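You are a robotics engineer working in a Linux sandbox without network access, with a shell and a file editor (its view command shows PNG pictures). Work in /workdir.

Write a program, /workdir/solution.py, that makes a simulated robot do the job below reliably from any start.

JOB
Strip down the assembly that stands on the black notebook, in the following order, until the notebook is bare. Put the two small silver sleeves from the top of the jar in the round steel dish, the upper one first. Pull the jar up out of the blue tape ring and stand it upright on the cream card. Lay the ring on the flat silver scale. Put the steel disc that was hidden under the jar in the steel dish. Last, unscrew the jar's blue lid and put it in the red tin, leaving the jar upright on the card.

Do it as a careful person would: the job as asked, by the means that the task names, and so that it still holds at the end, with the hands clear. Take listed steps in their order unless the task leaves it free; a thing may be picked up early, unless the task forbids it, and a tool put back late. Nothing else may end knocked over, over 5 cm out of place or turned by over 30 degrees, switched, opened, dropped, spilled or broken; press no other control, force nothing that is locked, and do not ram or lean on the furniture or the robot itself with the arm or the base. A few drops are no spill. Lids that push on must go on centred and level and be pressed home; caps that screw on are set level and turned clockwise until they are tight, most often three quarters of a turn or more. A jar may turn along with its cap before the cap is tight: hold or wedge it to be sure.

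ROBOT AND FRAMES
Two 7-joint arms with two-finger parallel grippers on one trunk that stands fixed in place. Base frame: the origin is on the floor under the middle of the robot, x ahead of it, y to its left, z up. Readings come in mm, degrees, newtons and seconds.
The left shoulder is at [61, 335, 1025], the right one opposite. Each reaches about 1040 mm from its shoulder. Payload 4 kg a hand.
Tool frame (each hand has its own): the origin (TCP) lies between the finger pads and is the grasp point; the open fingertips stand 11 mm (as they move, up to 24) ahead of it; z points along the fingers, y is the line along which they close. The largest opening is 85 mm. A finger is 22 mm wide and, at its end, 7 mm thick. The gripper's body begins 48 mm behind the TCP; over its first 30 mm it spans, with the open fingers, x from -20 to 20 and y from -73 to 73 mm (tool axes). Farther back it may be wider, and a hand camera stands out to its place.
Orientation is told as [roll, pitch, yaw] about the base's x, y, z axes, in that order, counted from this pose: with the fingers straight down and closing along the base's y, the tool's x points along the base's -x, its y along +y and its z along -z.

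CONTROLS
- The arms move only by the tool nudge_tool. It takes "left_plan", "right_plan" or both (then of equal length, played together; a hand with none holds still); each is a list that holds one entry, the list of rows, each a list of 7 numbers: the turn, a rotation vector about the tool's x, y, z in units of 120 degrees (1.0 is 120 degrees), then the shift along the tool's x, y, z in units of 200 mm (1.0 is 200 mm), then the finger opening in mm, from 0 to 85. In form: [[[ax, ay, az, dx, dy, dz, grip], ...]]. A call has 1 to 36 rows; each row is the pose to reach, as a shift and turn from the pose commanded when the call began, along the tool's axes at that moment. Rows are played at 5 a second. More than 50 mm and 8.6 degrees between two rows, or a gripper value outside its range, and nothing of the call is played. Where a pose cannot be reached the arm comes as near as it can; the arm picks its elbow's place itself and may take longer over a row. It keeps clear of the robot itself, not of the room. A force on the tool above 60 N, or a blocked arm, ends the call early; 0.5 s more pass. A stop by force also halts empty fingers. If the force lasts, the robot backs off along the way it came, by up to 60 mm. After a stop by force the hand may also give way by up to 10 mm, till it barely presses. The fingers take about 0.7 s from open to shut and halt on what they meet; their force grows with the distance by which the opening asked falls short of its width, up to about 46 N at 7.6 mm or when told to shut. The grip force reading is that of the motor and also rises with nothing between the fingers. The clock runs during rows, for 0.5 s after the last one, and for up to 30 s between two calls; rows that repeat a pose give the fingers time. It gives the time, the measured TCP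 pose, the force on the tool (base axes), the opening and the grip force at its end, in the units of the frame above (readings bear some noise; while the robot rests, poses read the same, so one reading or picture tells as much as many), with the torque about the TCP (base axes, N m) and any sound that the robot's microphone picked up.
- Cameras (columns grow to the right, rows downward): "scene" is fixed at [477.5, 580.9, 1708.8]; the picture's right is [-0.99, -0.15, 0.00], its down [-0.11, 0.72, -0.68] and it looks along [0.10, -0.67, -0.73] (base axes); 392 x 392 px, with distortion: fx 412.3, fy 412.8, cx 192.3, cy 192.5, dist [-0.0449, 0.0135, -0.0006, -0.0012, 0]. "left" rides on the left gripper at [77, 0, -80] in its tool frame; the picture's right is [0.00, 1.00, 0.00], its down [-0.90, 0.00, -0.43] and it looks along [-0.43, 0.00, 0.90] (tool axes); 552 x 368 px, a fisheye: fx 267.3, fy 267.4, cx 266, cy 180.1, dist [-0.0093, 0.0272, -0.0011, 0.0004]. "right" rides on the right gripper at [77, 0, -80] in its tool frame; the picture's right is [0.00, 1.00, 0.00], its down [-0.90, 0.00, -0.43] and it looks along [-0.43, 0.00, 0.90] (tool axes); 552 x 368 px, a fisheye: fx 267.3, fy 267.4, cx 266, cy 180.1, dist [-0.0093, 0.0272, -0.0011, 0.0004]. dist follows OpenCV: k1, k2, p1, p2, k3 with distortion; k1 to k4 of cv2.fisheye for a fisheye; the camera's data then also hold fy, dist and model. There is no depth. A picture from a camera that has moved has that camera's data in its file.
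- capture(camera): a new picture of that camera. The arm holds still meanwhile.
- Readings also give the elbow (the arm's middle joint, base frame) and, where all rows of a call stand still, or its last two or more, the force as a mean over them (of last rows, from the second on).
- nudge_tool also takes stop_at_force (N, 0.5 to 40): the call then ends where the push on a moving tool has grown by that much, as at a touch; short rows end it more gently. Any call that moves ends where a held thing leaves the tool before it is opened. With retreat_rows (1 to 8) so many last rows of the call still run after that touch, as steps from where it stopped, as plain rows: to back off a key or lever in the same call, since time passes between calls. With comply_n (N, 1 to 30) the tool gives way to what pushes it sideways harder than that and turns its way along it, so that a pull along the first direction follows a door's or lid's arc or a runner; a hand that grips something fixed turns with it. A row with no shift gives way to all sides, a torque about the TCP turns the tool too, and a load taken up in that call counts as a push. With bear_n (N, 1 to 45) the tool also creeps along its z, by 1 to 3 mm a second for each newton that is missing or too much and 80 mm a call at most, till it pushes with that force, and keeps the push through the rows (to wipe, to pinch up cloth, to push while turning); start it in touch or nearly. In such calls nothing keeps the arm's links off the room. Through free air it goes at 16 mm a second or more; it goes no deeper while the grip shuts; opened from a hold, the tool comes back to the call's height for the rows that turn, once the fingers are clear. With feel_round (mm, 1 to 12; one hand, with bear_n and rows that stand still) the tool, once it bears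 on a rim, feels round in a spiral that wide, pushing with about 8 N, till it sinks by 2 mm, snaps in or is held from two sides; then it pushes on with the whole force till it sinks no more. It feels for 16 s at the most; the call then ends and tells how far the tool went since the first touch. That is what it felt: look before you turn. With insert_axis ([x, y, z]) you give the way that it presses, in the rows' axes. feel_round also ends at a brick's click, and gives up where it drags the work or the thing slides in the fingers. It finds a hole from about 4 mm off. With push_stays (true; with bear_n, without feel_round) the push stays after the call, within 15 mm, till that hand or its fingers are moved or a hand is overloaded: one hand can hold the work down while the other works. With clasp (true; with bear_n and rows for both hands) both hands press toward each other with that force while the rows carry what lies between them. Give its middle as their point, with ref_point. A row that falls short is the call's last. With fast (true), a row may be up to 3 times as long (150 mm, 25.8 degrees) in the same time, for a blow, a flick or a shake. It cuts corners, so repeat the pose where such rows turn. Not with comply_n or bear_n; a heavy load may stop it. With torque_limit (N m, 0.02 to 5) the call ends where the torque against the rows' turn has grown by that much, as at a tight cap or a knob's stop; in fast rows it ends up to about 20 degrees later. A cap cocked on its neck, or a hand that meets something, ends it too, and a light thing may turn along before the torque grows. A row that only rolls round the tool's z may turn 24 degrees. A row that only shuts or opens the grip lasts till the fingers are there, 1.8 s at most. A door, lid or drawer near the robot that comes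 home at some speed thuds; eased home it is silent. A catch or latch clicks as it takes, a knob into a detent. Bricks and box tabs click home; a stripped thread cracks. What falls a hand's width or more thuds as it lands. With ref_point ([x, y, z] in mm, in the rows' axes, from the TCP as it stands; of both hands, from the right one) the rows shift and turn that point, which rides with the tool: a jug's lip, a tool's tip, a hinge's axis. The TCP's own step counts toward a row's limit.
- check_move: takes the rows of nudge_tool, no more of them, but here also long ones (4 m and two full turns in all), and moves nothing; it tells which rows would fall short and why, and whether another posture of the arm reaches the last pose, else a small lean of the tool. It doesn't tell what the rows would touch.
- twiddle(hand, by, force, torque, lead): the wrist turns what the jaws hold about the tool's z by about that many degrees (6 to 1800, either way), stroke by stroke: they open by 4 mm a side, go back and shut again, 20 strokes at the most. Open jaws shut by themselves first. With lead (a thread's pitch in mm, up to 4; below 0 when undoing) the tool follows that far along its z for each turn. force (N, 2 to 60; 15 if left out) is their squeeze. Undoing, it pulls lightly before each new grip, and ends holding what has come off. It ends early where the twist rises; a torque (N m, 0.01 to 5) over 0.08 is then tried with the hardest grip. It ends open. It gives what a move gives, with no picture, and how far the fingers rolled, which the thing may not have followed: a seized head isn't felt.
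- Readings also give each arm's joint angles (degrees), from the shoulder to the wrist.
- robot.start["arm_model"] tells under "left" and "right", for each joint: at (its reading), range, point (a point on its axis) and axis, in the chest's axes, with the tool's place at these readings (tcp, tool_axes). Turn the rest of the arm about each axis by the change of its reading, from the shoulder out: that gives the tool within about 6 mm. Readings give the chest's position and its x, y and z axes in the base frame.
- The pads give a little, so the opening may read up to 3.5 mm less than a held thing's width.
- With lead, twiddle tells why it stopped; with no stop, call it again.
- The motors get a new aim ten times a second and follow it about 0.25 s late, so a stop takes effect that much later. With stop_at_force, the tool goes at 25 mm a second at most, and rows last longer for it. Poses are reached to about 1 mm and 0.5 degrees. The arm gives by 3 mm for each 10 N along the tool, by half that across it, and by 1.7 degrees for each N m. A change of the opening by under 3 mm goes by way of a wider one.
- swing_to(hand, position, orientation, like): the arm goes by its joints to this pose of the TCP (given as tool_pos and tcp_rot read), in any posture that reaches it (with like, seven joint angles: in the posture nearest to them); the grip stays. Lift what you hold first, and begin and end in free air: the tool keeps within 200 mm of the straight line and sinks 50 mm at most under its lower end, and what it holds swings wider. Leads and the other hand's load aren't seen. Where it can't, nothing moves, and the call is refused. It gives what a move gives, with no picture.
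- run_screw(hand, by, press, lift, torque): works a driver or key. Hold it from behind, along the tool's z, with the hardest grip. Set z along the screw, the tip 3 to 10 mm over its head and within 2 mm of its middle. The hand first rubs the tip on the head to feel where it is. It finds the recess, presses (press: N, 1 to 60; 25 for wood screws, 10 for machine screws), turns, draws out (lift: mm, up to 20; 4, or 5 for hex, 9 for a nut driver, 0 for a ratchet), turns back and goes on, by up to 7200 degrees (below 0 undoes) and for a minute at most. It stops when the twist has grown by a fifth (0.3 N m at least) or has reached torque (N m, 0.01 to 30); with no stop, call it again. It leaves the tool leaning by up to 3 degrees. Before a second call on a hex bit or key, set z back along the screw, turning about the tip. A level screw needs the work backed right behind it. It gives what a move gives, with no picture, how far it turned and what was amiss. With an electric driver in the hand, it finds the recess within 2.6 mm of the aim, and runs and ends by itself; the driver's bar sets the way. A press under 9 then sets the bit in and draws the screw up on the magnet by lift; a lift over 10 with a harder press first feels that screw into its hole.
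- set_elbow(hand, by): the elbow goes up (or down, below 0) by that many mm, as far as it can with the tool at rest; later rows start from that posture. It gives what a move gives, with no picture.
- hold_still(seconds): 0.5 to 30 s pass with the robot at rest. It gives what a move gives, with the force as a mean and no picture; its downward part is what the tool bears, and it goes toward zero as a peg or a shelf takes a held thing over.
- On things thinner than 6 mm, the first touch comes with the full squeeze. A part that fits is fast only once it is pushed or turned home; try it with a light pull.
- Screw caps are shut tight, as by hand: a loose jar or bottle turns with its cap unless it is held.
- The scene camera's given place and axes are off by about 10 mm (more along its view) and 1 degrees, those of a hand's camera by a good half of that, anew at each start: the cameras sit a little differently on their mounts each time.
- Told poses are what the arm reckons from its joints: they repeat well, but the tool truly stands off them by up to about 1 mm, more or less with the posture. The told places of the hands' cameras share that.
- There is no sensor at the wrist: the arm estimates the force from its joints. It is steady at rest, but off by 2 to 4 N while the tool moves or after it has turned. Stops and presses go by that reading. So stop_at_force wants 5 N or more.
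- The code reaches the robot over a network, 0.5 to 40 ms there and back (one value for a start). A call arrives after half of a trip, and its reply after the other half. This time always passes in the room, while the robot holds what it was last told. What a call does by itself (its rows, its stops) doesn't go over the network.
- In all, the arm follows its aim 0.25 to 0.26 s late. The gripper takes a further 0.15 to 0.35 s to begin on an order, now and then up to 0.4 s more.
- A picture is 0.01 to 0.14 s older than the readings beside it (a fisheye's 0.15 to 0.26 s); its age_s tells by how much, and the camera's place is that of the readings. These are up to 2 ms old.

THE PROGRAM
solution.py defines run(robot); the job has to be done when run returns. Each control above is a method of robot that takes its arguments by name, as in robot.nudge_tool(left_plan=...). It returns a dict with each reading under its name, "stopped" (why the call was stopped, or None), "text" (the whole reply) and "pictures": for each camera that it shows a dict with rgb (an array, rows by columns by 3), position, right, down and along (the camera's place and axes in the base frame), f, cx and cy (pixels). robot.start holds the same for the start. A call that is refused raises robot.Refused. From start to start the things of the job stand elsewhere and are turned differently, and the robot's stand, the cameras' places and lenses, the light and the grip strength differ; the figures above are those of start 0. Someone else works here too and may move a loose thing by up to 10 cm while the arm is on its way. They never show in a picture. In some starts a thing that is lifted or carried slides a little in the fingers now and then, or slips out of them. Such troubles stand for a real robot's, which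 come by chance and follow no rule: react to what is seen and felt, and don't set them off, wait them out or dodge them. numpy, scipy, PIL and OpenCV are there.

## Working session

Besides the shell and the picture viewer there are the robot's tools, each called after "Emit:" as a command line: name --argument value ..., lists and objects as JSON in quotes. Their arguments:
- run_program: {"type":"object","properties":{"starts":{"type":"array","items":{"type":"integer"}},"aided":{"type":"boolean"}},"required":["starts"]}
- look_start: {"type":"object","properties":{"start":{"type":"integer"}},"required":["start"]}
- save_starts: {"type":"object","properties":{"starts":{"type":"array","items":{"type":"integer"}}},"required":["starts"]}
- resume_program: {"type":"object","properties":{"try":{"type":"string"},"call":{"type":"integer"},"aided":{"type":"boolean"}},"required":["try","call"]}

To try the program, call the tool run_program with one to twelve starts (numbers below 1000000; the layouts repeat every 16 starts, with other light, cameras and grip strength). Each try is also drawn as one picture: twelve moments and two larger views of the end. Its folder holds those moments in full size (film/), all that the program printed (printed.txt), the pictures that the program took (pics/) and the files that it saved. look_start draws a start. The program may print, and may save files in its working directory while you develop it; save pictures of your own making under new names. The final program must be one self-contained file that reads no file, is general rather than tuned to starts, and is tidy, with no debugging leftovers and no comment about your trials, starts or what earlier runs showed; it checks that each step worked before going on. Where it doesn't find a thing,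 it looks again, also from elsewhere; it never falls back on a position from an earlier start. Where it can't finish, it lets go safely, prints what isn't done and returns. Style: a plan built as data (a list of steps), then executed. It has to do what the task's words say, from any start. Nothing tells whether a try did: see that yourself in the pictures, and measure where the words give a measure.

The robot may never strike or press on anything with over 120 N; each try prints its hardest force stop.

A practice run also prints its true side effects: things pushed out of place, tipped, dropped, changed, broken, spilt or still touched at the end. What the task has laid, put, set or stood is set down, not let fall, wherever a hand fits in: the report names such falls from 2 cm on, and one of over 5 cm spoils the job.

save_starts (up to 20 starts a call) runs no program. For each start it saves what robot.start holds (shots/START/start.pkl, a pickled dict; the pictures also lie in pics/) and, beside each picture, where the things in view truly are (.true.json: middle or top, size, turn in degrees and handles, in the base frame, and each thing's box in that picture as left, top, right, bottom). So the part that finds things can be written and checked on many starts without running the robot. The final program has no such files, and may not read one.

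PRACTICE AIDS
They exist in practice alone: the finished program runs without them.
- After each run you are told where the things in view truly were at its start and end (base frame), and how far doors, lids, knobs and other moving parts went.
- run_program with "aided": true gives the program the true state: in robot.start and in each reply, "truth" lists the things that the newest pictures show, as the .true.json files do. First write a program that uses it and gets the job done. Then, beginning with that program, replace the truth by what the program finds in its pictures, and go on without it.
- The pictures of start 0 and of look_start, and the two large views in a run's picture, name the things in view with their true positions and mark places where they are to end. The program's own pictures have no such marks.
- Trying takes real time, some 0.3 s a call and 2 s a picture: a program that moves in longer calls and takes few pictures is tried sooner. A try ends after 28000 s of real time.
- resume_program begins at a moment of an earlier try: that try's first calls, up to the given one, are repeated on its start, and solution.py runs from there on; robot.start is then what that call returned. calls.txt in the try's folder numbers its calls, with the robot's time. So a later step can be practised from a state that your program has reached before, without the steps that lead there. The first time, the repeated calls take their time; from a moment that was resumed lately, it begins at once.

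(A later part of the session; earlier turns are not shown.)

Emit:
run_program --starts '[130,131,132,133,135,136]' --aided true

```text
start 130: the program ran to its end; ended at 573 s after 331 calls; force stops 0; side effects: none; picture: runs/023_start130/film.png
truly, at the start (base frame, mm): aluminium spacer middle [663.0, 150.0, 1046.0], turned -90.0 degrees; steel dish middle [679.0, 536.0, 918.0], turned -26.0 degrees; aluminium spacer middle [663.0, 150.0, 1026.0], turned -90.0 degrees; sample jar middle [663.0, 150.0, 969.0], turned -90.0 degrees; route card middle [603.0, 8.0, 900.0], turned -177.0 degrees; masking tape middle [663.0, 150.0, 925.0], turned -90.0 degrees; parts scale pan top [681.0, -210.0, 918.0], turned -90.0 degrees; steel disc middle [663.0, 150.0, 919.0], turned -90.0 degrees; reject tin middle [839.0, -123.0, 918.0], turned 81.0 degrees; parts scale tare button middle [577.0, -265.0, 919.0], slid to -0.0 (shut 0.0, open 2.0); jar lid middle [663.0, 150.0, 1009.0], turned -90.0 degrees; parts scale middle [663.0, -210.0, 909.0], turned -90.0 degrees
truly, at the end (base frame, mm): aluminium spacer middle [663.0, 517.0, 914.0], turned -55.0 degrees; steel dish middle [681.0, 535.0, 918.0], turned -26.0 degrees; aluminium spacer middle [698.0, 518.0, 915.0], turned 139.0 degrees; sample jar middle [601.0, 8.0, 944.0], turned -97.0 degrees; route card middle [603.0, 8.0, 900.0], turned -177.0 degrees; masking tape middle [676.0, -209.0, 930.0], turned -123.0 degrees; parts scale pan top [681.0, -210.0, 918.0], turned -90.0 degrees; steel disc middle [680.0, 547.0, 910.0], turned 56.0 degrees; reject tin middle [838.0, -124.0, 918.0], turned 82.0 degrees; parts scale tare button middle [577.0, -265.0, 919.0], slid to -0.0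 (shut 0.0, open 2.0); parts scale middle [663.0, -210.0, 909.0], turned -90.0 degrees; notebook middle [663.0, 150.0, 906.0], turned -90.0 degrees; orange switch cable middle [963.0, -454.0, 1069.0]; vee block middle [783.0, 650.0, 914.0], turned -90.0 degrees; start button middle [845.0, -662.0, 962.0], slid to -0.0 (shut 0.0, open 4.0); jar lid middle [837.0, -124.0, 911.0], turned 144.0 degrees
truly, parts that move: parts scale tare button slides from 0 (shut) to 2 (open) mm: -0 at the start, -0 to -0 on the way, -0 at the end; start button slides from 0 (shut) to 4 (open) mm: -0 at the start, -0 to -0 on the way, -0 at the end; focus button slides from 0 (shut) to 4 (open) mm: -0 at the start, -0 to -0 on the way, -0 at the end
While trying to put the lower sleeve in the dish: the lower sleeve slipped out of the fingers
While trying to lay the ring on the scale: the ring slipped out of the fingers
While trying to lay the ring on the scale: the ring slipped out of the fingers
While trying to put the disc in the dish: the disc slipped out of the fingers
While trying to put the disc in the dish: the disc slipped out of the fingers
While trying to put the lid in the tin: the lid slipped out of the fingers
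While trying to put the lid in the tin: the lid slipped out of the fingers
The job is done.

start 131: the program ran to its end; ended at 590 s after 368 calls; force stops 0; side effects: jar tipped; picture: runs/023_start131/film.png
truly, at the start (base frame, mm): aluminium spacer middle [670.0, 11.0, 1046.0], turned -90.0 degrees; steel dish middle [779.0, 303.0, 918.0], turned -29.0 degrees; aluminium spacer middle [670.0, 11.0, 1026.0], turned -90.0 degrees; sample jar middle [670.0, 11.0, 969.0], turned -90.0 degrees; route card middle [643.0, -136.0, 900.0], turned -11.0 degrees; masking tape middle [670.0, 11.0, 925.0], turned -90.0 degrees; parts scale pan top [688.0, -349.0, 918.0], turned -90.0 degrees; steel disc middle [670.0, 11.0, 919.0], turned -90.0 degrees; reject tin middle [788.0, -153.0, 918.0], turned 122.0 degrees; parts scale tare button middle [584.0, -404.0, 919.0], slid to -0.0 (shut 0.0, open 2.0); jar lid middle [670.0, 11.0, 1009.0], turned -90.0 degrees; parts scale middle [670.0, -349.0, 909.0], turned -90.0 degrees; notebook middle [670.0, 11.0, 906.0], turned -90.0 degrees
truly, at the end (base frame, mm): aluminium spacer middle [758.0, 282.0, 914.0], turned -59.0 degrees; steel dish middle [776.0, 302.0, 918.0], turned -28.0 degrees; aluminium spacer middle [750.0, 305.0, 914.0], turned -16.0 degrees; sample jar middle [178.0, 35.0, 93.0], turned -55.0 degrees; route card middle [632.0, -122.0, 900.0], turned -14.0 degrees; masking tape middle [685.0, -347.0, 930.0], turned 179.0 degrees; parts scale pan top [688.0, -349.0, 918.0], turned -90.0 degrees; steel disc middle [788.0, 306.0, 910.0], turned -42.0 degrees; reject tin middle [790.0, -153.0, 918.0], turned 121.0 degrees; parts scale tare button middle [584.0, -404.0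, 919.0], slid to -0.0 (shut 0.0, open 2.0); parts scale middle [670.0, -349.0, 909.0], turned -90.0 degrees; vee block middle [790.0, 511.0, 914.0], turned -90.0 degrees; orange switch cable middle [913.0, -554.0, 1069.0]; aluminium tag middle [775.0, 611.0, 901.0], turned -93.0 degrees; sample stand middle [900.0, 511.0, 912.0], turned -90.0 degrees; aluminium tag middle [830.0, 611.0, 901.0], turned -89.0 degrees
truly, parts that move: parts scale tare button slides from 0 (shut) to 2 (open) mm: -0 at the start, -0 to -0 on the way, -0 at the end
While trying to lay the ring on the scale: the ring slipped out of the fingers
While trying to lay the ring on the scale: the ring slipped out of the fingers
While trying to lay the ring on the scale: the ring slipped out of the fingers
While trying to unscrew the lid: cannot find the jar
While trying to unscrew the lid: cannot find the jar
While trying to unscrew the lid: cannot find the jar
While trying to unscrew the lid: cannot find the jar
While trying to unscrew the lid: cannot find the jar
While trying to unscrew the lid: cannot find the jar
While trying to unscrew the lid: cannot find the jar
Not done: unscrew the lid; put the lid in the tin; leave the jar upright on the card

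start 132: the program ran to its end; ended at 556 s after 333 calls; force stops 0; side effects: none; picture: runs/023_start132/film.png
truly, at the start (base frame, mm): aluminium spacer middle [569.0, 100.0, 1046.0], turned -90.0 degrees; steel dish middle [637.0, 402.0, 918.0], turned 4.0 degrees; aluminium spacer middle [569.0, 100.0, 1026.0], turned -90.0 degrees; sample jar middle [569.0, 100.0, 969.0], turned -90.0 degrees; route card middle [525.0, -60.0, 900.0], turned -16.0 degrees; masking tape middle [569.0, 100.0, 925.0], turned -90.0 degrees; parts scale pan top [587.0, -260.0, 918.0], turned -90.0 degrees; steel disc middle [569.0, 100.0, 919.0], turned -90.0 degrees; reject tin middle [726.0, -90.0, 918.0], turned -97.0 degrees; jar lid middle [569.0, 100.0, 1009.0], turned -90.0 degrees; parts scale tare button middle [483.0, -315.0, 919.0], slid to -0.0 (shut 0.0, open 2.0); parts scale middle [569.0, -260.0, 909.0], turned -90.0 degrees; notebook middle [569.0, 100.0, 906.0], turned -90.0 degrees
truly, at the end (base frame, mm): aluminium spacer middle [612.0, 388.0, 914.0], turned -58.0 degrees; steel dish middle [634.0, 402.0, 918.0], turned 4.0 degrees; aluminium spacer middle [610.0, 412.0, 914.0], turned -33.0 degrees; sample jar middle [522.0, -60.0, 944.0], turned -102.0 degrees; route card middle [523.0, -60.0, 900.0], turned -16.0 degrees; masking tape middle [584.0, -258.0, 930.0], turned -179.0 degrees; parts scale pan top [587.0, -259.0, 918.0], turned -90.0 degrees; steel disc middle [645.0, 403.0, 910.0], turned -60.0 degrees; reject tin middle [726.0, -87.0, 918.0], turned -99.0 degrees; parts scale tare button middle [483.0, -314.0, 919.0], slid to -0.0 (shut 0.0, open 2.0); parts scale middle [569.0, -259.0, 909.0], turned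 -90.0 degrees; orange switch cable middle [863.0, -504.0, 1069.0]; vee block middle [689.0, 600.0, 914.0], turned -90.0 degrees; sample stand middle [799.0, 600.0, 912.0], turned -90.0 degrees; notebook middle [569.0, 100.0, 906.0], turned -90.0 degrees; start button middle [745.0, -712.0, 962.0], slid to -0.0 (shut 0.0, open 4.0)
truly, parts that move: parts scale tare button slides from 0 (shut) to 2 (open) mm: -0 at the start, -0 to -0 on the way, -0 at the end; start button slides from 0 (shut) to 4 (open) mm: -0 at the start, -0 to -0 on the way, -0 at the end; laser switch turns from 0 (shut) to 90 (open) degrees: 90 at the start, 90 to 90 on the way, 90 at the end
While trying to lay the ring on the scale: the ring slipped out of the fingers
While trying to lay the ring on the scale: the ring slipped out of the fingers
While trying to lay the ring on the scale: the ring slipped out of the fingers
While trying to put the lid in the tin: the lid slipped out of the fingers
While trying to put the lid in the tin: the lid slipped out of the fingers
The job is done.

start 133: the program ran to its end; ended at 740 s after 457 calls; force stops 0; side effects: none; picture: runs/023_start133/film.png
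truly, at the start (base frame, mm): aluminium spacer middle [670.0, 175.0, 1046.0], turned -90.0 degrees; steel dish middle [813.0, 540.0, 918.0], turned 148.0 degrees; aluminium spacer middle [670.0, 175.0, 1026.0], turned -90.0 degrees; sample jar middle [670.0, 175.0, 969.0], turned -90.0 degrees; route card middle [542.0, 4.0, 900.0], turned 108.0 degrees; masking tape middle [670.0, 175.0, 925.0], turned -90.0 degrees; parts scale pan top [688.0, -185.0, 918.0], turned -90.0 degrees; steel disc middle [670.0, 175.0, 919.0], turned -90.0 degrees; reject tin middle [723.0, -5.0, 918.0], turned 5.0 degrees; jar lid middle [670.0, 175.0, 1009.0], turned -90.0 degrees; parts scale tare button middle [584.0, -240.0, 919.0], slid to -0.0 (shut 0.0, open 2.0)
truly, at the end (base frame, mm): aluminium spacer middle [790.0, 522.0, 914.0], turned -58.0 degrees; steel dish middle [809.0, 540.0, 918.0], turned 148.0 degrees; aluminium spacer middle [784.0, 545.0, 914.0], turned -34.0 degrees; sample jar middle [518.0, 2.0, 944.0], turned -110.0 degrees; route card middle [523.0, 5.0, 900.0], turned 97.0 degrees; masking tape middle [685.0, -185.0, 930.0], turned -107.0 degrees; parts scale pan top [688.0, -185.0, 918.0], turned -90.0 degrees; steel disc middle [821.0, 544.0, 910.0], turned -60.0 degrees; reject tin middle [726.0, -3.0, 918.0], turned 2.0 degrees; parts scale tare button middle [584.0, -240.0, 919.0], slid to -0.0 (shut 0.0, open 2.0); orange switch cable middle [913.0, -454.0, 1069.0]; parts scale middle [670.0, -185.0, 909.0], turned -90.0 degrees; notebook middle [670.0, 175.0, 906.0], turned -90.0 degrees; start button middle [795.0, -662.0, 962.0], slid to -0.0 (shut 0.0, open 4.0); vee block middle [790.0, 675.0, 914.0], turned -90.0 degrees; focus button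 middle [795.0, -720.0, 962.0], slid to -0.0 (shut 0.0, open 4.0)
truly, parts that move: parts scale tare button slides from 0 (shut) to 2 (open) mm: -0 at the start, -0 to -0 on the way, -0 at the end; start button slides from 0 (shut) to 4 (open) mm: -0 at the start, -0 to -0 on the way, -0 at the end; focus button slides from 0 (shut) to 4 (open) mm: -0 at the start, -0 to -0 on the way, -0 at the end; laser switch turns from 0 (shut) to 90 (open) degrees: 90 at the start, 90 to 90 on the way, 90 at the end
While trying to lay the ring on the scale: the ring slipped out of the fingers
While trying to lay the ring on the scale: the ring slipped out of the fingers
While trying to lay the ring on the scale: the ring slipped out of the fingers
While trying to put the lid in the tin: the lid slipped out of the fingers
While trying to put the lid in the tin: the lid slipped out of the fingers
While trying to put the lid in the tin: cannot find the lid
While trying to put the lid in the tin: cannot find the lid
While trying to put the lid in the tin: cannot find the lid
While trying to put the lid in the tin: cannot find the lid
While trying to put the lid in the tin: cannot find the lid
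Not done: put the lid in the tin; leave the jar upright on the card

start 135: the program ran to its end; ended at 542 s after 323 calls; force stops 0; side effects: none; picture: runs/023_start135/film.png
truly, at the start (base frame, mm): aluminium spacer middle [651.0, 150.0, 1046.0], turned -90.0 degrees; steel dish middle [696.0, 390.0, 918.0], turned -137.0 degrees; aluminium spacer middle [651.0, 150.0, 1026.0], turned -90.0 degrees; sample jar middle [651.0, 150.0, 969.0], turned -90.0 degrees; route card middle [612.0, -7.0, 900.0], turned -58.0 degrees; masking tape middle [651.0, 150.0, 925.0], turned -90.0 degrees; parts scale pan top [669.0, -210.0, 918.0], turned -90.0 degrees; steel disc middle [651.0, 150.0, 919.0], turned -90.0 degrees; reject tin middle [823.0, 49.0, 918.0], turned -90.0 degrees; parts scale tare button middle [565.0, -265.0, 919.0], slid to -0.0 (shut 0.0, open 2.0); jar lid middle [651.0, 150.0, 1009.0], turned -90.0 degrees; parts scale middle [651.0, -210.0, 909.0], turned -90.0 degrees; notebook middle [651.0, 150.0, 906.0], turned -90.0 degrees
truly, at the end (base frame, mm): aluminium spacer middle [673.0, 375.0, 914.0], turned -71.0 degrees; steel dish middle [694.0, 389.0, 918.0], turned -137.0 degrees; aluminium spacer middle [670.0, 399.0, 914.0], turned -31.0 degrees; sample jar middle [599.0, 7.0, 944.0], turned -89.0 degrees; route card middle [598.0, 9.0, 900.0], turned -47.0 degrees; masking tape middle [664.0, -210.0, 930.0], turned -123.0 degrees; parts scale pan top [669.0, -210.0, 918.0], turned -90.0 degrees; steel disc middle [705.0, 390.0, 910.0], turned -66.0 degrees; reject tin middle [822.0, 48.0, 918.0], turned -89.0 degrees; parts scale tare button middle [565.0, -265.0, 919.0], slid to -0.0 (shut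 0.0, open 2.0); parts scale middle [651.0, -210.0, 909.0], turned -90.0 degrees; notebook middle [651.0, 150.0, 906.0], turned -90.0 degrees; orange switch cable middle [963.0, -454.0, 1069.0]; vee block middle [771.0, 650.0, 914.0], turned -90.0 degrees; start button middle [845.0, -662.0, 962.0], slid to -0.0 (shut 0.0, open 4.0); focus button middle [845.0, -720.0, 962.0], slid to -0.0 (shut 0.0, open 4.0)
truly, parts that move: parts scale tare button slides from 0 (shut) to 2 (open) mm: -0 at the start, -0 to -0 on the way, -0 at the end; start button slides from 0 (shut) to 4 (open) mm: -0 at the start, -0 to -0 on the way, -0 at the end; focus button slides from 0 (shut) to 4 (open) mm: -0 at the start, -0 to -0 on the way, -0 at the end
While trying to lay the ring on the scale: the ring slipped out of the fingers
While trying to lay the ring on the scale: the ring slipped out of the fingers
While trying to lay the ring on the scale: the ring slipped out of the fingers
While trying to put the lid in the tin: the lid slipped out of the fingers
The job is done.

start 136: the program ran to its end; ended at 700 s after 424 calls; force stops 0; side effects: none; picture: runs/023_start136/film.png
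truly, at the start (base frame, mm): aluminium spacer middle [604.0, 100.0, 1046.0], turned -90.0 degrees; steel dish middle [781.0, 427.0, 918.0], turned 28.0 degrees; aluminium spacer middle [604.0, 100.0, 1026.0], turned -90.0 degrees; sample jar middle [604.0, 100.0, 969.0], turned -90.0 degrees; route card middle [564.0, -68.0, 900.0], turned 34.0 degrees; masking tape middle [604.0, 100.0, 925.0], turned -90.0 degrees; parts scale pan top [622.0, -260.0, 918.0], turned -90.0 degrees; steel disc middle [604.0, 100.0, 919.0], turned -90.0 degrees; reject tin middle [731.0, -48.0, 918.0], turned -164.0 degrees; jar lid middle [604.0, 100.0, 1009.0], turned -90.0 degrees; parts scale tare button middle [518.0, -315.0, 919.0], slid to -0.0 (shut 0.0, open 2.0); parts scale middle [604.0, -260.0, 909.0], turned -90.0 degrees; notebook middle [604.0, 100.0, 906.0], turned -90.0 degrees
truly, at the end (base frame, mm): aluminium spacer middle [759.0, 406.0, 914.0], turned -58.0 degrees; steel dish middle [777.0, 425.0, 918.0], turned 28.0 degrees; aluminium spacer middle [752.0, 430.0, 914.0], turned -20.0 degrees; sample jar middle [519.0, -15.0, 944.0], turned -83.0 degrees; route card middle [546.0, -48.0, 900.0], turned 37.0 degrees; masking tape middle [619.0, -259.0, 930.0], turned -138.0 degrees; parts scale pan top [622.0, -260.0, 918.0], turned -90.0 degrees; steel disc middle [787.0, 427.0, 910.0], turned -48.0 degrees; reject tin middle [740.0, -40.0, 918.0], turned -170.0 degrees; parts scale tare button middle [518.0, -315.0, 919.0], slid to -0.0 (shut 0.0, open 2.0); parts scale middle [604.0, -260.0, 909.0], turned -90.0 degrees; vee block middle [724.0, 600.0, 914.0], turned -90.0 degrees; orange switch cable middle [913.0, -504.0, 1069.0]; notebook middle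 [604.0, 102.0, 906.0], turned -90.0 degrees; sample stand middle [834.0, 600.0, 912.0], turned -90.0 degrees; aluminium tag middle [709.0, 700.0, 901.0], turned -93.0 degrees
truly, parts that move: parts scale tare button slides from 0 (shut) to 2 (open) mm: -0 at the start, -0 to -0 on the way, -0 at the end; start button slides from 0 (shut) to 4 (open) mm: -0 at the start, -0 to -0 on the way, -0 at the end
While trying to lay the ring on the scale: the ring slipped out of the fingers
While trying to lay the ring on the scale: the ring slipped out of the fingers
While trying to lay the ring on the scale: the ring slipped out of the fingers
While trying to put the lid in the tin: the lid slipped out of the fingers
While trying to put the lid in the tin: the tin is out of reach
While trying to put the lid in the tin: the lid slipped out of the fingers
While trying to put the lid in the tin: cannot find the lid
While trying to put the lid in the tin: cannot find the lid
While trying to put the lid in the tin: cannot find the lid
While trying to put the lid in the tin: cannot find the lid
Not done: put the lid in the tin; leave the jar upright on the card
```

```bash
cd /workdir && cat dev/tr.sh dev/show.py; for s in 131 133 136; do echo == $s; grep -E "DROP|UNPROP|TROUBLE|SEEK|STEP" runs/023_start$s/trace.txt | sed -n '/lay the ring/,$p' | cut -c1-230 | head -34; done
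```

```text
for d in "$@"; do echo "== $d"; grep -h "${P:-SIGHT\|SEEK\|SOUGHT\|MOUNT\|LOWER\|TROUBLE\|SHORT\|TEXT\|MOVED\|CRASH\|SURVEY}" $d/trace.txt | cut -c1-${W:-200}; done
import sys; sys.path.insert(0,'/workdir/dev')
import pickle,cv2,numpy as np
def show(items,out='/workdir/m1.png',cols=2,scale=1.0):
    ims=[]
    for run,i in items:
        e=pickle.load(open(f'/workdir/runs/{run}/log.pkl','rb'))[i]
        im=np.ascontiguousarray(e['pic']['rgb']).copy()
        if scale!=1: im=cv2.resize(im,None,fx=scale,fy=scale,interpolation=cv2.INTER_CUBIC)
        cv2.putText(im,f'{run} #{i}',(5,15),0,0.5,(255,255,0),1); ims.append(im)
    while len(ims)%cols: ims.append(np.zeros_like(ims[0]))
    cv2.imwrite(out,np.vstack([np.hstack(ims[i:i+cols]) for i in range(0,len(ims),cols)])[...,::-1])
if __name__=='__main__':
    items=[]
    for a in sys.argv[1:]:
        r,idx=a.split(':'); items+=[(r,int(i)) for i in idx.split(',')]
    show(items,cols=2 if len(items)<=4 else 3)
== 131
 233.8 STEP lay the ring on the scale
 244.4 DROP ring 12 [ 722. -152.  990.]
 249.8 TROUBLE Trouble('the ring slipped out of the fingers')
 254.6 SEEK 32 ring 2.6s [([754, -184, 925], 0.62, False), ([754, -184, 925], 0.62, False), ([736, -177, 925], 0.61, False)] true [([737.0, -178.0, 936.0], 26)]
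 254.6 UNPROP ring [ 754. -184.  925.]
 280.8 DROP ring 6 [ 650. -213. 1035.]
 284.9 TROUBLE Trouble('the ring slipped out of the fingers')
 290.6 SEEK 35 ring 2.1s [([621, -141, 925], 0.0, False)] true []
 306.1 DROP ring 12 [ 617. -274. 1006.]
 311.4 TROUBLE Trouble('the ring slipped out of the fingers')
 315.5 SEEK 37 ring 2.6s [([645, -294, 943], 0.9, False), ([645, -294, 943], 0.9, False), ([647, -294, 925], 0.0, False)] true [([644.0, -294.0, 930.0], 0)]
 343.0 STEP put the disc in the dish
 374.5 STEP unscrew the lid
 393.1 SEEK 47 jar 3.1s [] true []
 399.1 SEEK 48 jar 3.4s [([646, -319, 1034], 0.53, False)] true []
 410.6 SEEK 51 jar 3.5s [] true [([178.0, 35.0, 93.0], 180)]
 410.6 TROUBLE Trouble('cannot find the jar')
 423.6 SEEK 54 jar 3.1s [] true []
 429.6 SEEK 55 jar 3.4s [] true []
 435.9 SEEK 56 jar 3.5s [] true [([178.0, 35.0, 93.0], 180)]
 435.9 TROUBLE Trouble('cannot find the jar')
 448.8 SEEK 59 jar 3.1s [] true []
 454.8 SEEK 60 jar 3.5s [([646, -319, 1034], 0.54, False)] true []
 466.5 SEEK 63 jar 3.4s [] true [([178.0, 35.0, 93.0], 180)]
 466.5 TROUBLE Trouble('cannot find the jar')
 482.8 SEEK 67 jar 3.0s [] true [([178.0, 35.0, 93.0], 180)]
 488.7 SEEK 68 jar 3.5s [([645, -321, 1034], 0.49, False)] true [([178.0, 35.0, 93.0], 180)]
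 500.4 SEEK 71 jar 3.6s [] true [([178.0, 35.0, 93.0], 180)]
 500.4 TROUBLE Trouble('cannot find the jar')
 516.9 SEEK 75 jar 3.1s [] true [([178.0, 35.0, 93.0], 180)]
 522.9 SEEK 76 jar 3.3s [([646, -320, 1034], 0.55, False)] true [([178.0, 35.0, 93.0], 180)]
 534.4 SEEK 79 jar 3.3s [] true [([178.0, 35.0, 93.0], 180)]
 534.4 TROUBLE Trouble('cannot find the jar')
 547.3 SEEK 82 jar 3.0s [] true []
== 133
 234.0 STEP lay the ring on the scale
 245.1 DROP ring 10 [623.  11. 988.]
 249.9 TROUBLE Trouble('the ring slipped out of the fingers')
 254.8 SEEK 32 ring 2.2s [([639, -2, 925], 0.74, False), ([639, -2, 925], 0.74, False), ([638, -22, 925], 0.7, False)] true [([636.0, -15.0, 931.0], 21)]
 254.8 UNPROP ring [639.  -2. 925.]
 276.6 UNPROP ring [638. -22. 925.]
 296.4 DROP ring 9 [614. -51. 981.]
 301.2 TROUBLE Trouble('the ring slipped out of the fingers')
 305.6 SEEK 38 ring 2.3s [([620, -81, 925], 0.92, False), ([620, -81, 925], 0.92, False), ([614, -102, 943], 0.5, False)] true [([620.0, -81.0, 926.0], 14)]
 305.6 UNPROP ring [620. -81. 925.]
 327.3 DROP ring 6 [ 621.  -19. 1035.]
 331.6 TROUBLE Trouble('the ring slipped out of the fingers')
 336.1 SEEK 40 ring 2.4s [([640, 27, 925], 0.69, False), ([640, 27, 925], 0.69, False), ([651, 45, 925], 0.52, False)] true [([642.0, 31.0, 931.0], 21)]
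 336.1 UNPROP ring [640.  27. 925.]
 374.1 STEP put the disc in the dish
 405.9 STEP unscrew the lid
 491.1 STEP put the lid in the tin
 491.1 DROP lid 11 [677. -31. 991.]
 496.7 TROUBLE Trouble('the lid slipped out of the fingers')
 501.3 SEEK 51 lid 2.5s [([631, -72, 915], 0.95, False), ([631, -72, 915], 0.95, False), ([633, -74, 915], 0.61, False)] true [([630.0, -69.0, 907.0], 180)]
 515.0 DROP lid 9 [677. -31. 991.]
 519.7 TROUBLE Trouble('the lid slipped out of the fingers')
 524.4 SEEK 53 lid 2.5s [([676, -35, 915], 0.0, False)] true [([674.0, -33.0, 926.0], 124)]
 524.4 UNPROP lid [676. -35. 915.]
 546.9 SEEK 57 lid 2.7s [([672, -36, 915], 0.0, False)] true [([674.0, -33.0, 926.0], 124)]
 552.5 SEEK 58 lid 2.6s [([672, -57, 915], 0.0, False)] true []
 562.4 TROUBLE Trouble('cannot find the lid')
 566.7 SEEK 61 lid 2.5s [([674, -34, 915], 0.0, False)] true [([674.0, -33.0, 926.0], 124)]
 566.7 UNPROP lid [674. -34. 915.]
 589.5 SEEK 65 lid 2.5s [([674, -36, 915], 0.0, False)] true [([674.0, -33.0, 926.0], 124)]
 594.9 SEEK 66 lid 2.5s [([672, -57, 915], 0.0, False)] true []
 604.8 TROUBLE Trouble('cannot find the lid')
 609.1 SEEK 69 lid 2.2s [([674, -35, 915], 0.0, False)] true [([674.0, -33.0, 926.0], 124)]
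 609.1 UNPROP lid [674. -35. 915.]
== 136
 229.0 STEP lay the ring on the scale
 239.0 DROP ring 6 [633.  79. 979.]
 243.2 TROUBLE Trouble('the ring slipped out of the fingers')
 248.6 SEEK 32 ring 2.2s [([666, 50, 938], 0.9, False), ([666, 50, 938], 0.9, False), ([665, 51, 925], 0.0, False)] true [([666.0, 50.0, 925.0], 0)]
 261.4 DROP ring 11 [ 646. -104.  994.]
 266.5 TROUBLE Trouble('the ring slipped out of the fingers')
 270.8 SEEK 34 ring 2.5s [([658, -136, 925], 0.86, False), ([658, -136, 925], 0.86, False), ([658, -134, 925], 0.0, False)] true [([658.0, -136.0, 923.0], 11)]
 270.8 UNPROP ring [ 658. -136.  925.]
 291.4 DROP ring 6 [ 629.  -90. 1035.]
 295.5 TROUBLE Trouble('the ring slipped out of the fingers')
 299.5 SEEK 36 ring 2.5s [([624, -35, 925], 0.0, False)] true [([624.0, -32.0, 913.0], 0)]
 331.3 STEP put the disc in the dish
 362.3 STEP unscrew the lid
 445.7 STEP put the lid in the tin
 445.7 DROP lid 10 [684. -69. 991.]
 450.9 TROUBLE Trouble('the lid slipped out of the fingers')
 455.5 SEEK 47 lid 2.4s [([614, -77, 915], 0.95, False), ([614, -77, 915], 0.95, False), ([617, -80, 915], 0.66, False)] true [([614.0, -76.0, 908.0], 179)]
 469.9 TROUBLE Trouble('the tin is out of reach')
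 491.1 DROP lid 6 [674. -64. 991.]
 495.4 TROUBLE Trouble('the lid slipped out of the fingers')
 500.0 SEEK 51 lid 2.5s [([686, -57, 915], 0.0, False)] true [([687.0, -56.0, 928.0], 115)]
 500.0 UNPROP lid [686. -57. 915.]
 520.2 SEEK 54 lid 2.7s [([686, -56, 915], 0.0, False)] true [([686.0, -55.0, 927.0], 115)]
 525.8 SEEK 55 lid 2.7s [([689, -69, 915], 0.0, False)] true []
 525.8 UNPROP lid [689. -69. 915.]
 546.7 TROUBLE Trouble('cannot find the lid')
 551.1 SEEK 58 lid 2.4s [([688, -54, 915], 0.0, False)] true [([686.0, -55.0, 927.0], 115)]
 551.1 UNPROP lid [688. -54. 915.]
 572.0 SEEK 61 lid 2.7s [([688, -56, 915], 0.0, False)] true [([686.0, -55.0, 927.0], 115)]
 577.6 SEEK 62 lid 2.9s [([689, -69, 915], 0.0, False)] true []
 577.6 UNPROP lid [689. -69. 915.]
 596.2 TROUBLE Trouble('cannot find the lid')
 600.6 SEEK 65 lid 2.4s [([688, -55, 915], 0.0, False)] true [([686.0, -55.0, 927.0], 115)]
 600.6 UNPROP lid [688. -55. 915.]
```

View /workdir/runs/023_start131/film.png

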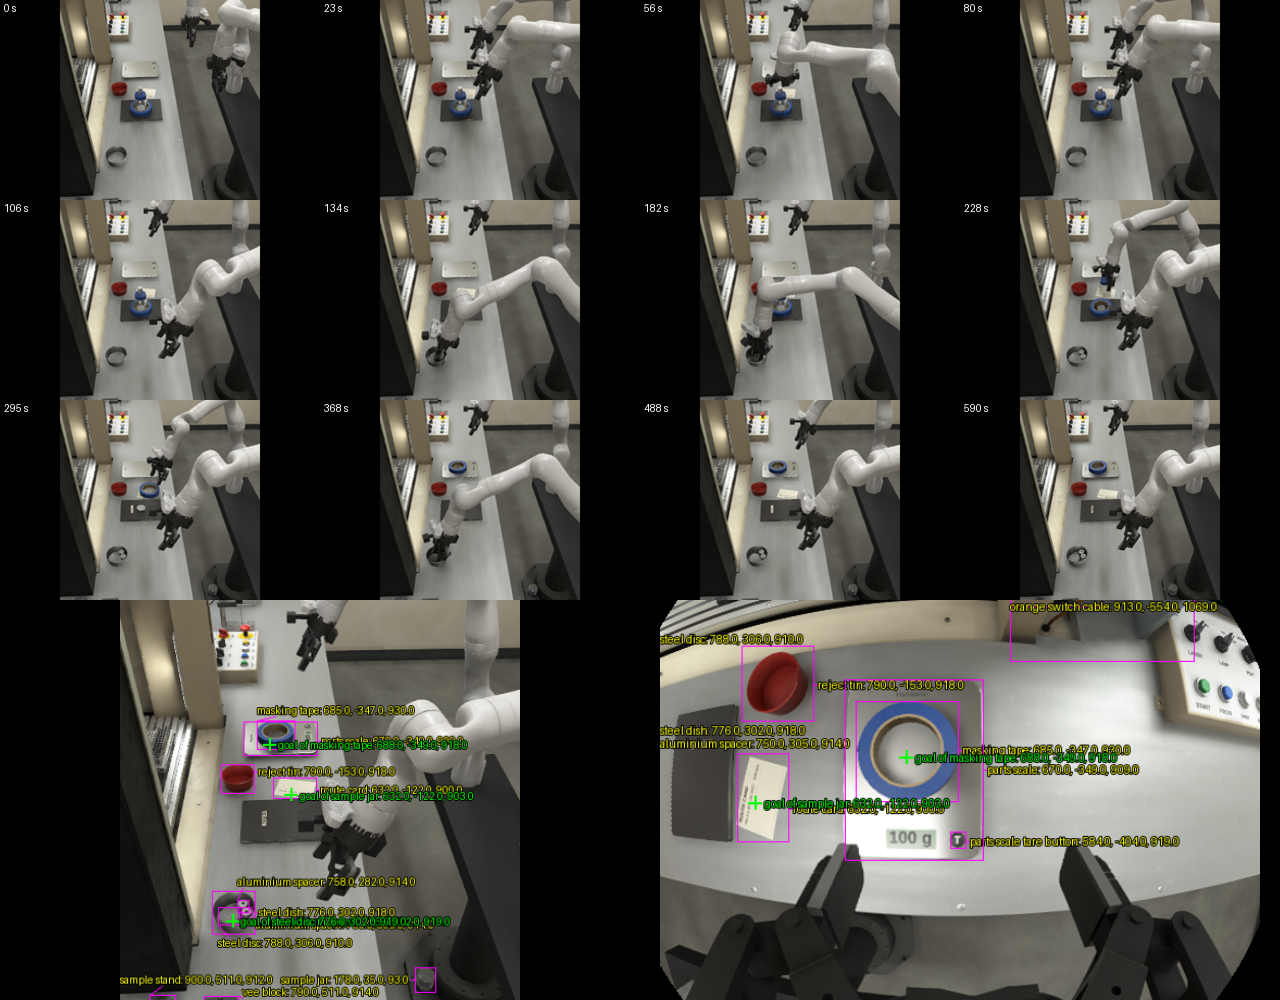

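```bash
cd /workdir && python3 dev/show.py 023_start133:53,54,55,56 023_start136:51,52 && grep -A14 "UNPROP lid" runs/023_start133/trace.txt | head -24 | cut -c1-220
```

```text
 524.4 UNPROP lid [676. -35. 915.]
 529.4 #312 r n10 [ 721.9   -8.1 1010. ] h26 t15 o0 -> [722.0, -7.9, 1010.7] F[-0.1, 0.0, 0.0] w0.0 q[30, 55, 17, 27, -16, 84, 5] 
 531.7 #313 r n9 [721.9  -8.1 965. ] h26 t15 o0 -> [721.8, -8.1, 964.4] F[-0.5, 0.7, -0.9] w0.0 q[31, 54, 17, 37, -15, 75, 6] 
 533.8 #314 r n8 [687.9 -27.7 965. ] h26 t15 o0 -> [687.8, -27.9, 965.4] F[-1.7, -1.1, 0.6] w0.0 q[33, 47, 19, 53, -16, 67, 9] 
 535.1 #315 r n4 [ 696.6  -22.7 1010. ] h26 t15 o0 -> [696.6, -23.2, 1009.3] F[-0.8, 0.3, -0.4] w0.0 q[32, 48, 19, 42, -16, 76, 7] 
 536.9 #316 r n6 [622.7 -62.2 974.5] h26 t25 o85 -> [622.9, -62.6, 974.3] F[0.3, -0.7, 1.6] w84.8 q[36, 30, 18, 86, -15, 40, 13] 
 537.9 SIGHT 54 lid [677.7 -29.6 915. ] q0.60 moved29.8 err[  3.7   3.4 -41. ] 
 539.2 #319 r n3 [646.9 -44.9 974.5] h26 t25 o85 -> [646.3, -45.3, 974.2] F[0.2, 0.2, 0.0] w84.8 q[36, 34, 17, 80, -16, 43, 12] 
 540.2 SIGHT 55 lid NONE 
 541.9 #322 r n5 [ 646.9  -44.9 1044.5] h26 t25 o85 -> [646.6, -45.2, 1044.5] F[0.8, -1.5, 0.8] w84.8 q[36, 31, 18, 72, -13, 54, 10] 
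 542.9 SIGHT 56 lid NONE 
 545.9 #325 r n11 [ 570. -280. 1130.] h0 t27 o85 -> [569.7, -279.9, 1130.1] F[-0.2, -0.9, 0.7] w84.8 q[33, 8, 31, 89, -3, 57, -3] 
 546.9 SEEK 57 lid 2.7s [([672, -36, 915], 0.0, False)] true [([674.0, -33.0, 926.0], 124)]
 551.5 #328 r n7 [ 600. -420. 1130.] h0 t27 o85 -> [599.8, -420.2, 1129.7] F[-0.8, -0.2, 0.5] w84.8 q[12, 14, 33, 83, -19, 60, 24] 
 552.5 SEEK 58 lid 2.6s [([672, -57, 915], 0.0, False)] true []
--
 566.7 UNPROP lid [674. -34. 915.]
 572.0 #341 r n10 [ 720.4   -7.6 1010. ] h26 t15 o0 -> [720.4, -7.4, 1010.2] F[0.8, -1.3, -0.3] w0.0 q[30, 55, 21, 28, -19, 84, 6] 
 574.3 #342 r n9 [720.4  -7.6 965. ] h26 t15 o0 -> [720.3, -7.4, 964.6] F[-1.0, 0.8, -0.1] w0.0 q[32, 54, 20, 38, -18, 75, 7] 
 576.4 #343 r n8 [687.3 -26.6 965. ] h26 t15 o0 -> [687.3, -26.0, 965.1] F[0.4, 0.2, 1.7] w0.0 q[35, 48, 23, 53, -20, 68, 10] 
 577.8 #344 r n4 [ 696.   -21.6 1010. ] h26 t15 o0 -> [695.9, -22.4, 1009.5] F[-1.0, 0.1, -0.1] w0.0 q[33, 48, 23, 42, -19, 77, 8] 
 579.5 #345 r n6 [622.1 -61.2 974.5] h26 t25 o85 -> [621.9, -61.5, 974.3] F[1.8, -0.4, 1.4] w85.2 q[38, 30, 21, 87, -19, 41, 16] 
 580.5 SIGHT 62 lid [676.3 -27.5 915. ] q0.59 moved29.8 err[  2.3   5.5 -41. ] 
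 581.9 #348 r n3 [645.5 -42.9 974.5] h27 t25 o85 -> [645.4, -42.9, 973.8] F[-0.1, 0.1, 0.9] w85.2 q[38, 34, 21, 80, -19, 44, 14] 
```

View /workdir/m1.png

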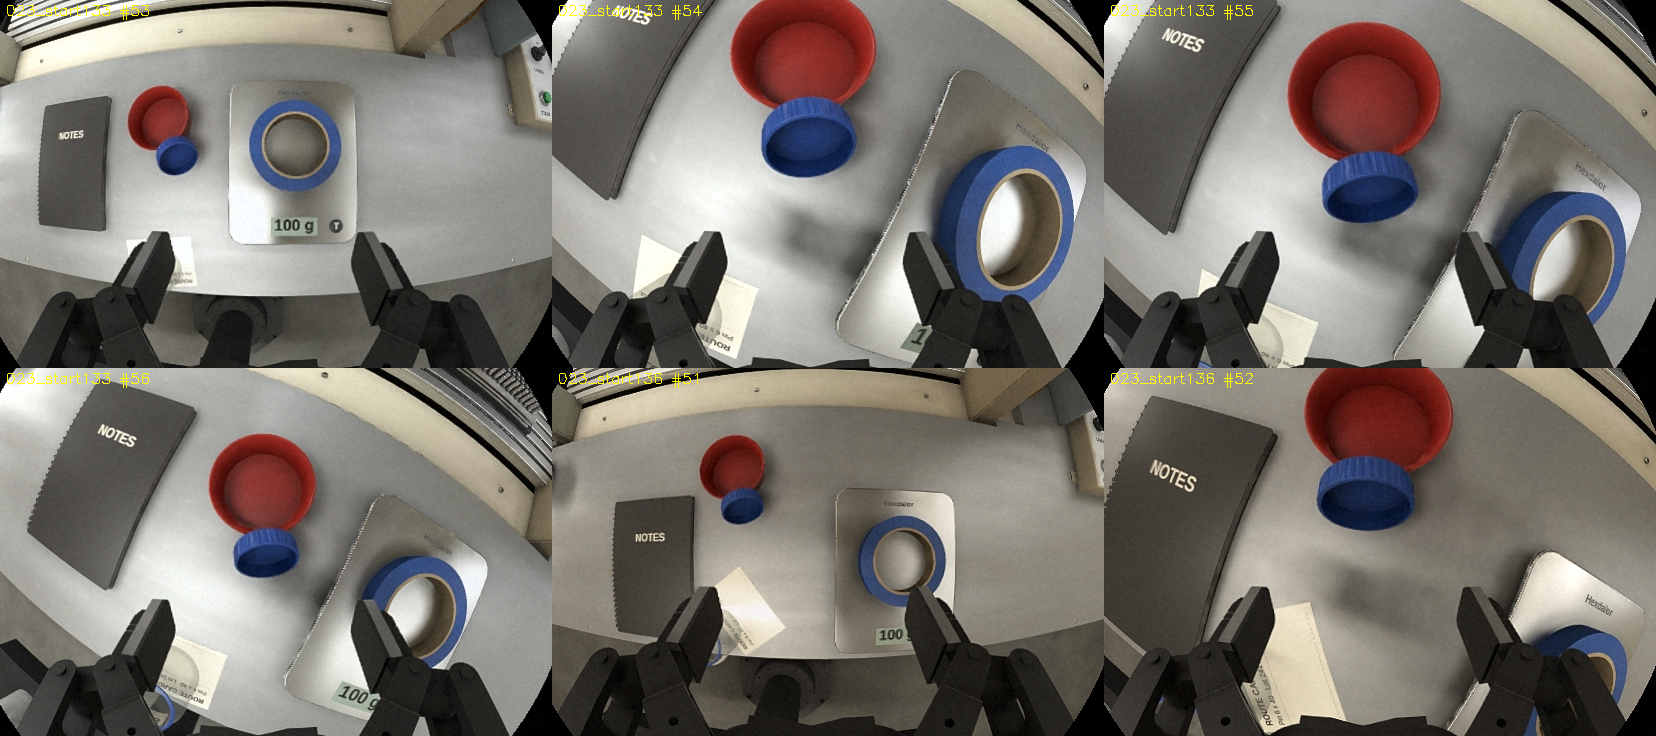

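```bash
cd /workdir && awk '$1>233 && $1<292' runs/023_start131/trace.txt | cut -c1-170
```

```text
 233.8 SIGHT 30 card [ 643.7 -135.8  900.3] q0.93 moved0.3 err[0.7 0.2 0.3] 
 233.8 SIGHT 30 jar [ 643.6 -136.   991.3] q0.94 moved0.3 err[ 0.6 -0.  -0.7] 
 233.8 STEP lay the ring on the scale
 237.2 #142 r n8 [640.5  -5.6 997.5] h29 t25 o85 -> [641.0, -5.5, 997.5] F[-0.9, -1.4, 0.2] w85.1 q[31, 34, 4, 73, -4, 48, 3] 
 238.2 SIGHT 31 ring [670.5  11.3 938. ] q0.89 moved0.0 err[0.5 0.3 0. ] 
 240.0 #145 r n4 [640.   48.6 974.6] h29 t20 o30 -> [640.4, 48.6, 974.4] F[-0.8, -0.5, 1.6] w30.0 q[36, 42, 5, 61, -2, 57, -3] 
 241.9 #146 r n7 [640.   48.6 942.6] h29 t20 o30 -> [640.6, 48.5, 943.6] F[1.5, 0.3, 0.4] w30.0 q[36, 43, 5, 65, -2, 52, -3] 
 243.3 #147 r n2 [640.   48.6 942.6] h29 t20 o0 -> [640.8, 48.3, 943.3] F[1.3, -0.6, 1.8] w20.1 q[36, 43, 5, 65, -2, 52, -3] 
 244.4 #148 r n3 [640.   48.6 958.6] h29 t20 o0 -> [640.4, 48.8, 959.0] F[0.7, -1.0, -1.6] w20.1 q[36, 42, 5, 63, -2, 54, -3] 
 244.4 DROP ring 12 [ 722. -152.  990.]
 249.8 #150 r n3 [ 721.4 -151.9  989.9] h12 t20 o0 -> [721.4, -151.9, 989.9] F[2.3, -1.3, -2.3] w0.0 q[20, 40, 9, 62, -6, 58, 0] SHORT None
 249.8 TROUBLE Trouble('the ring slipped out of the fingers')
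 251.5 #151 r n6 [ 721.4 -151.9 1049.9] h12 t20 o0 -> [721.5, -151.6, 1050.4] F[0.5, -0.1, -2.0] w0.0 q[20, 39, 9, 53, -6, 68, 0] 
 253.6 #152 r n8 [ 600. -150. 1150.] h0 t27 o85 -> [600.9, -150.4, 1149.9] F[1.8, 0.3, -1.8] w85.1 q[34, 17, 15, 74, 5, 65, -22] 
 254.6 SEEK 32 ring 2.6s [([754, -184, 925], 0.62, False), ([754, -184, 925], 0.62, False), ([736, -177, 925], 0.61, False)] true [([737.0, -178.0, 936.0], 26)]
 254.6 UNPROP ring [ 754. -184.  925.]
 259.9 #155 r n11 [ 806.8 -135.8 1009.5] h15 t40 o0 -> [807.6, -136.2, 1009.0] F[0.9, 0.6, -1.9] w0.0 q[16, 41, 3, 67, -5, 32, 4] 
 262.2 #156 r n9 [ 806.8 -135.8  964.5] h15 t40 o0 -> [807.0, -135.1, 963.4] F[0.4, -1.0, 1.0] w0.0 q[16, 43, 3, 72, -5, 26, 4] 
 265.9 #157 r n16 [ 748.8 -184.5  964.5] h15 t40 o0 -> [749.0, -184.5, 964.7] F[-1.0, 2.3, -1.2] w0.0 q[9, 35, -2, 88, -6, 18, 9] 
 267.2 #158 r n4 [ 756.5 -178.1 1009.5] h15 t40 o0 -> [755.9, -178.2, 1009.8] F[0.3, 1.3, -1.7] w0.0 q[11, 33, -1, 82, -5, 26, 8] 
 268.9 #159 r n6 [ 672.6 -229.6 1007.2] h10 t25 o85 -> [672.4, -229.2, 1007.5] F[-1.8, 0.4, -1.2] w85.1 q[12, 27, 4, 83, -3, 44, 3] 
 269.9 SIGHT 33 ring [ 700.3 -199.6  925. ] q0.90 moved25.1 err[ 0.3  0.4 -1. ] 
 271.4 #162 r n4 [ 666.6 -206.6 1022.6] h12 t25 o85 -> [666.4, -206.8, 1022.7] F[-0.4, 1.1, -1.0] w85.1 q[14, 27, 5, 82, -4, 47, 3] 
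 272.4 SIGHT 34 ring [ 700.2 -199.6  925. ] q0.90 moved0.1 err[ 0.2  0.4 -1. ] 
 276.2 #165 r n14 [ 652.4 -205.2  961.6] h87 t20 o30 -> [652.6, -205.3, 961.1] F[-1.4, -0.3, -0.2] w30.0 q[-8, 44, -21, 62, -6, 72, 82] 
 278.1 #166 r n7 [ 652.4 -205.2  929.6] h87 t20 o30 -> [652.5, -204.9, 929.3] F[0.5, 0.2, 0.5] w30.0 q[-8, 46, -21, 66, -6, 67, 82] 
 279.6 #167 r n2 [ 652.4 -205.2  929.6] h87 t20 o0 -> [652.3, -204.9, 929.3] F[0.8, 0.4, 0.4] w18.2 q[-8, 46, -20, 66, -6, 67, 82] 
 280.8 #168 r n3 [ 652.4 -205.2  945.6] h87 t20 o0 -> [651.6, -205.0, 945.5] F[-0.9, -0.8, -2.0] w18.2 q[-8, 45, -21, 64, -6, 69, 82] 
 280.8 DROP ring 6 [ 650. -213. 1035.]
 283.8 TEXT 169 nudge_tool ['heard: thud'] None
 284.9 #170 r n3 [ 650.1 -213.2 1035. ] h80 t20 o0 -> [650.1, -213.2, 1035.0] F[1.9, 1.0, -0.1] w0.0 q[-8, 40, -20, 57, -7, 79, 74] SHORT None
 284.9 TROUBLE Trouble('the ring slipped out of the fingers')
 286.4 #171 r n5 [ 650.1 -213.2 1095. ] h80 t20 o0 -> [649.4, -213.4, 1095.1] F[0.5, 1.1, -0.8] w0.0 q[-6, 39, -19, 47, -6, 89, 71] 
 289.6 #172 r n13 [ 600. -150. 1150.] h0 t27 o85 -> [600.0, -149.8, 1150.4] F[0.6, 0.0, -1.1] w85.1 q[24, 17, 0, 74, 12, 65, -27] 
 290.6 SEEK 35 ring 2.1s [([621, -141, 925], 0.0, False)] true []
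```

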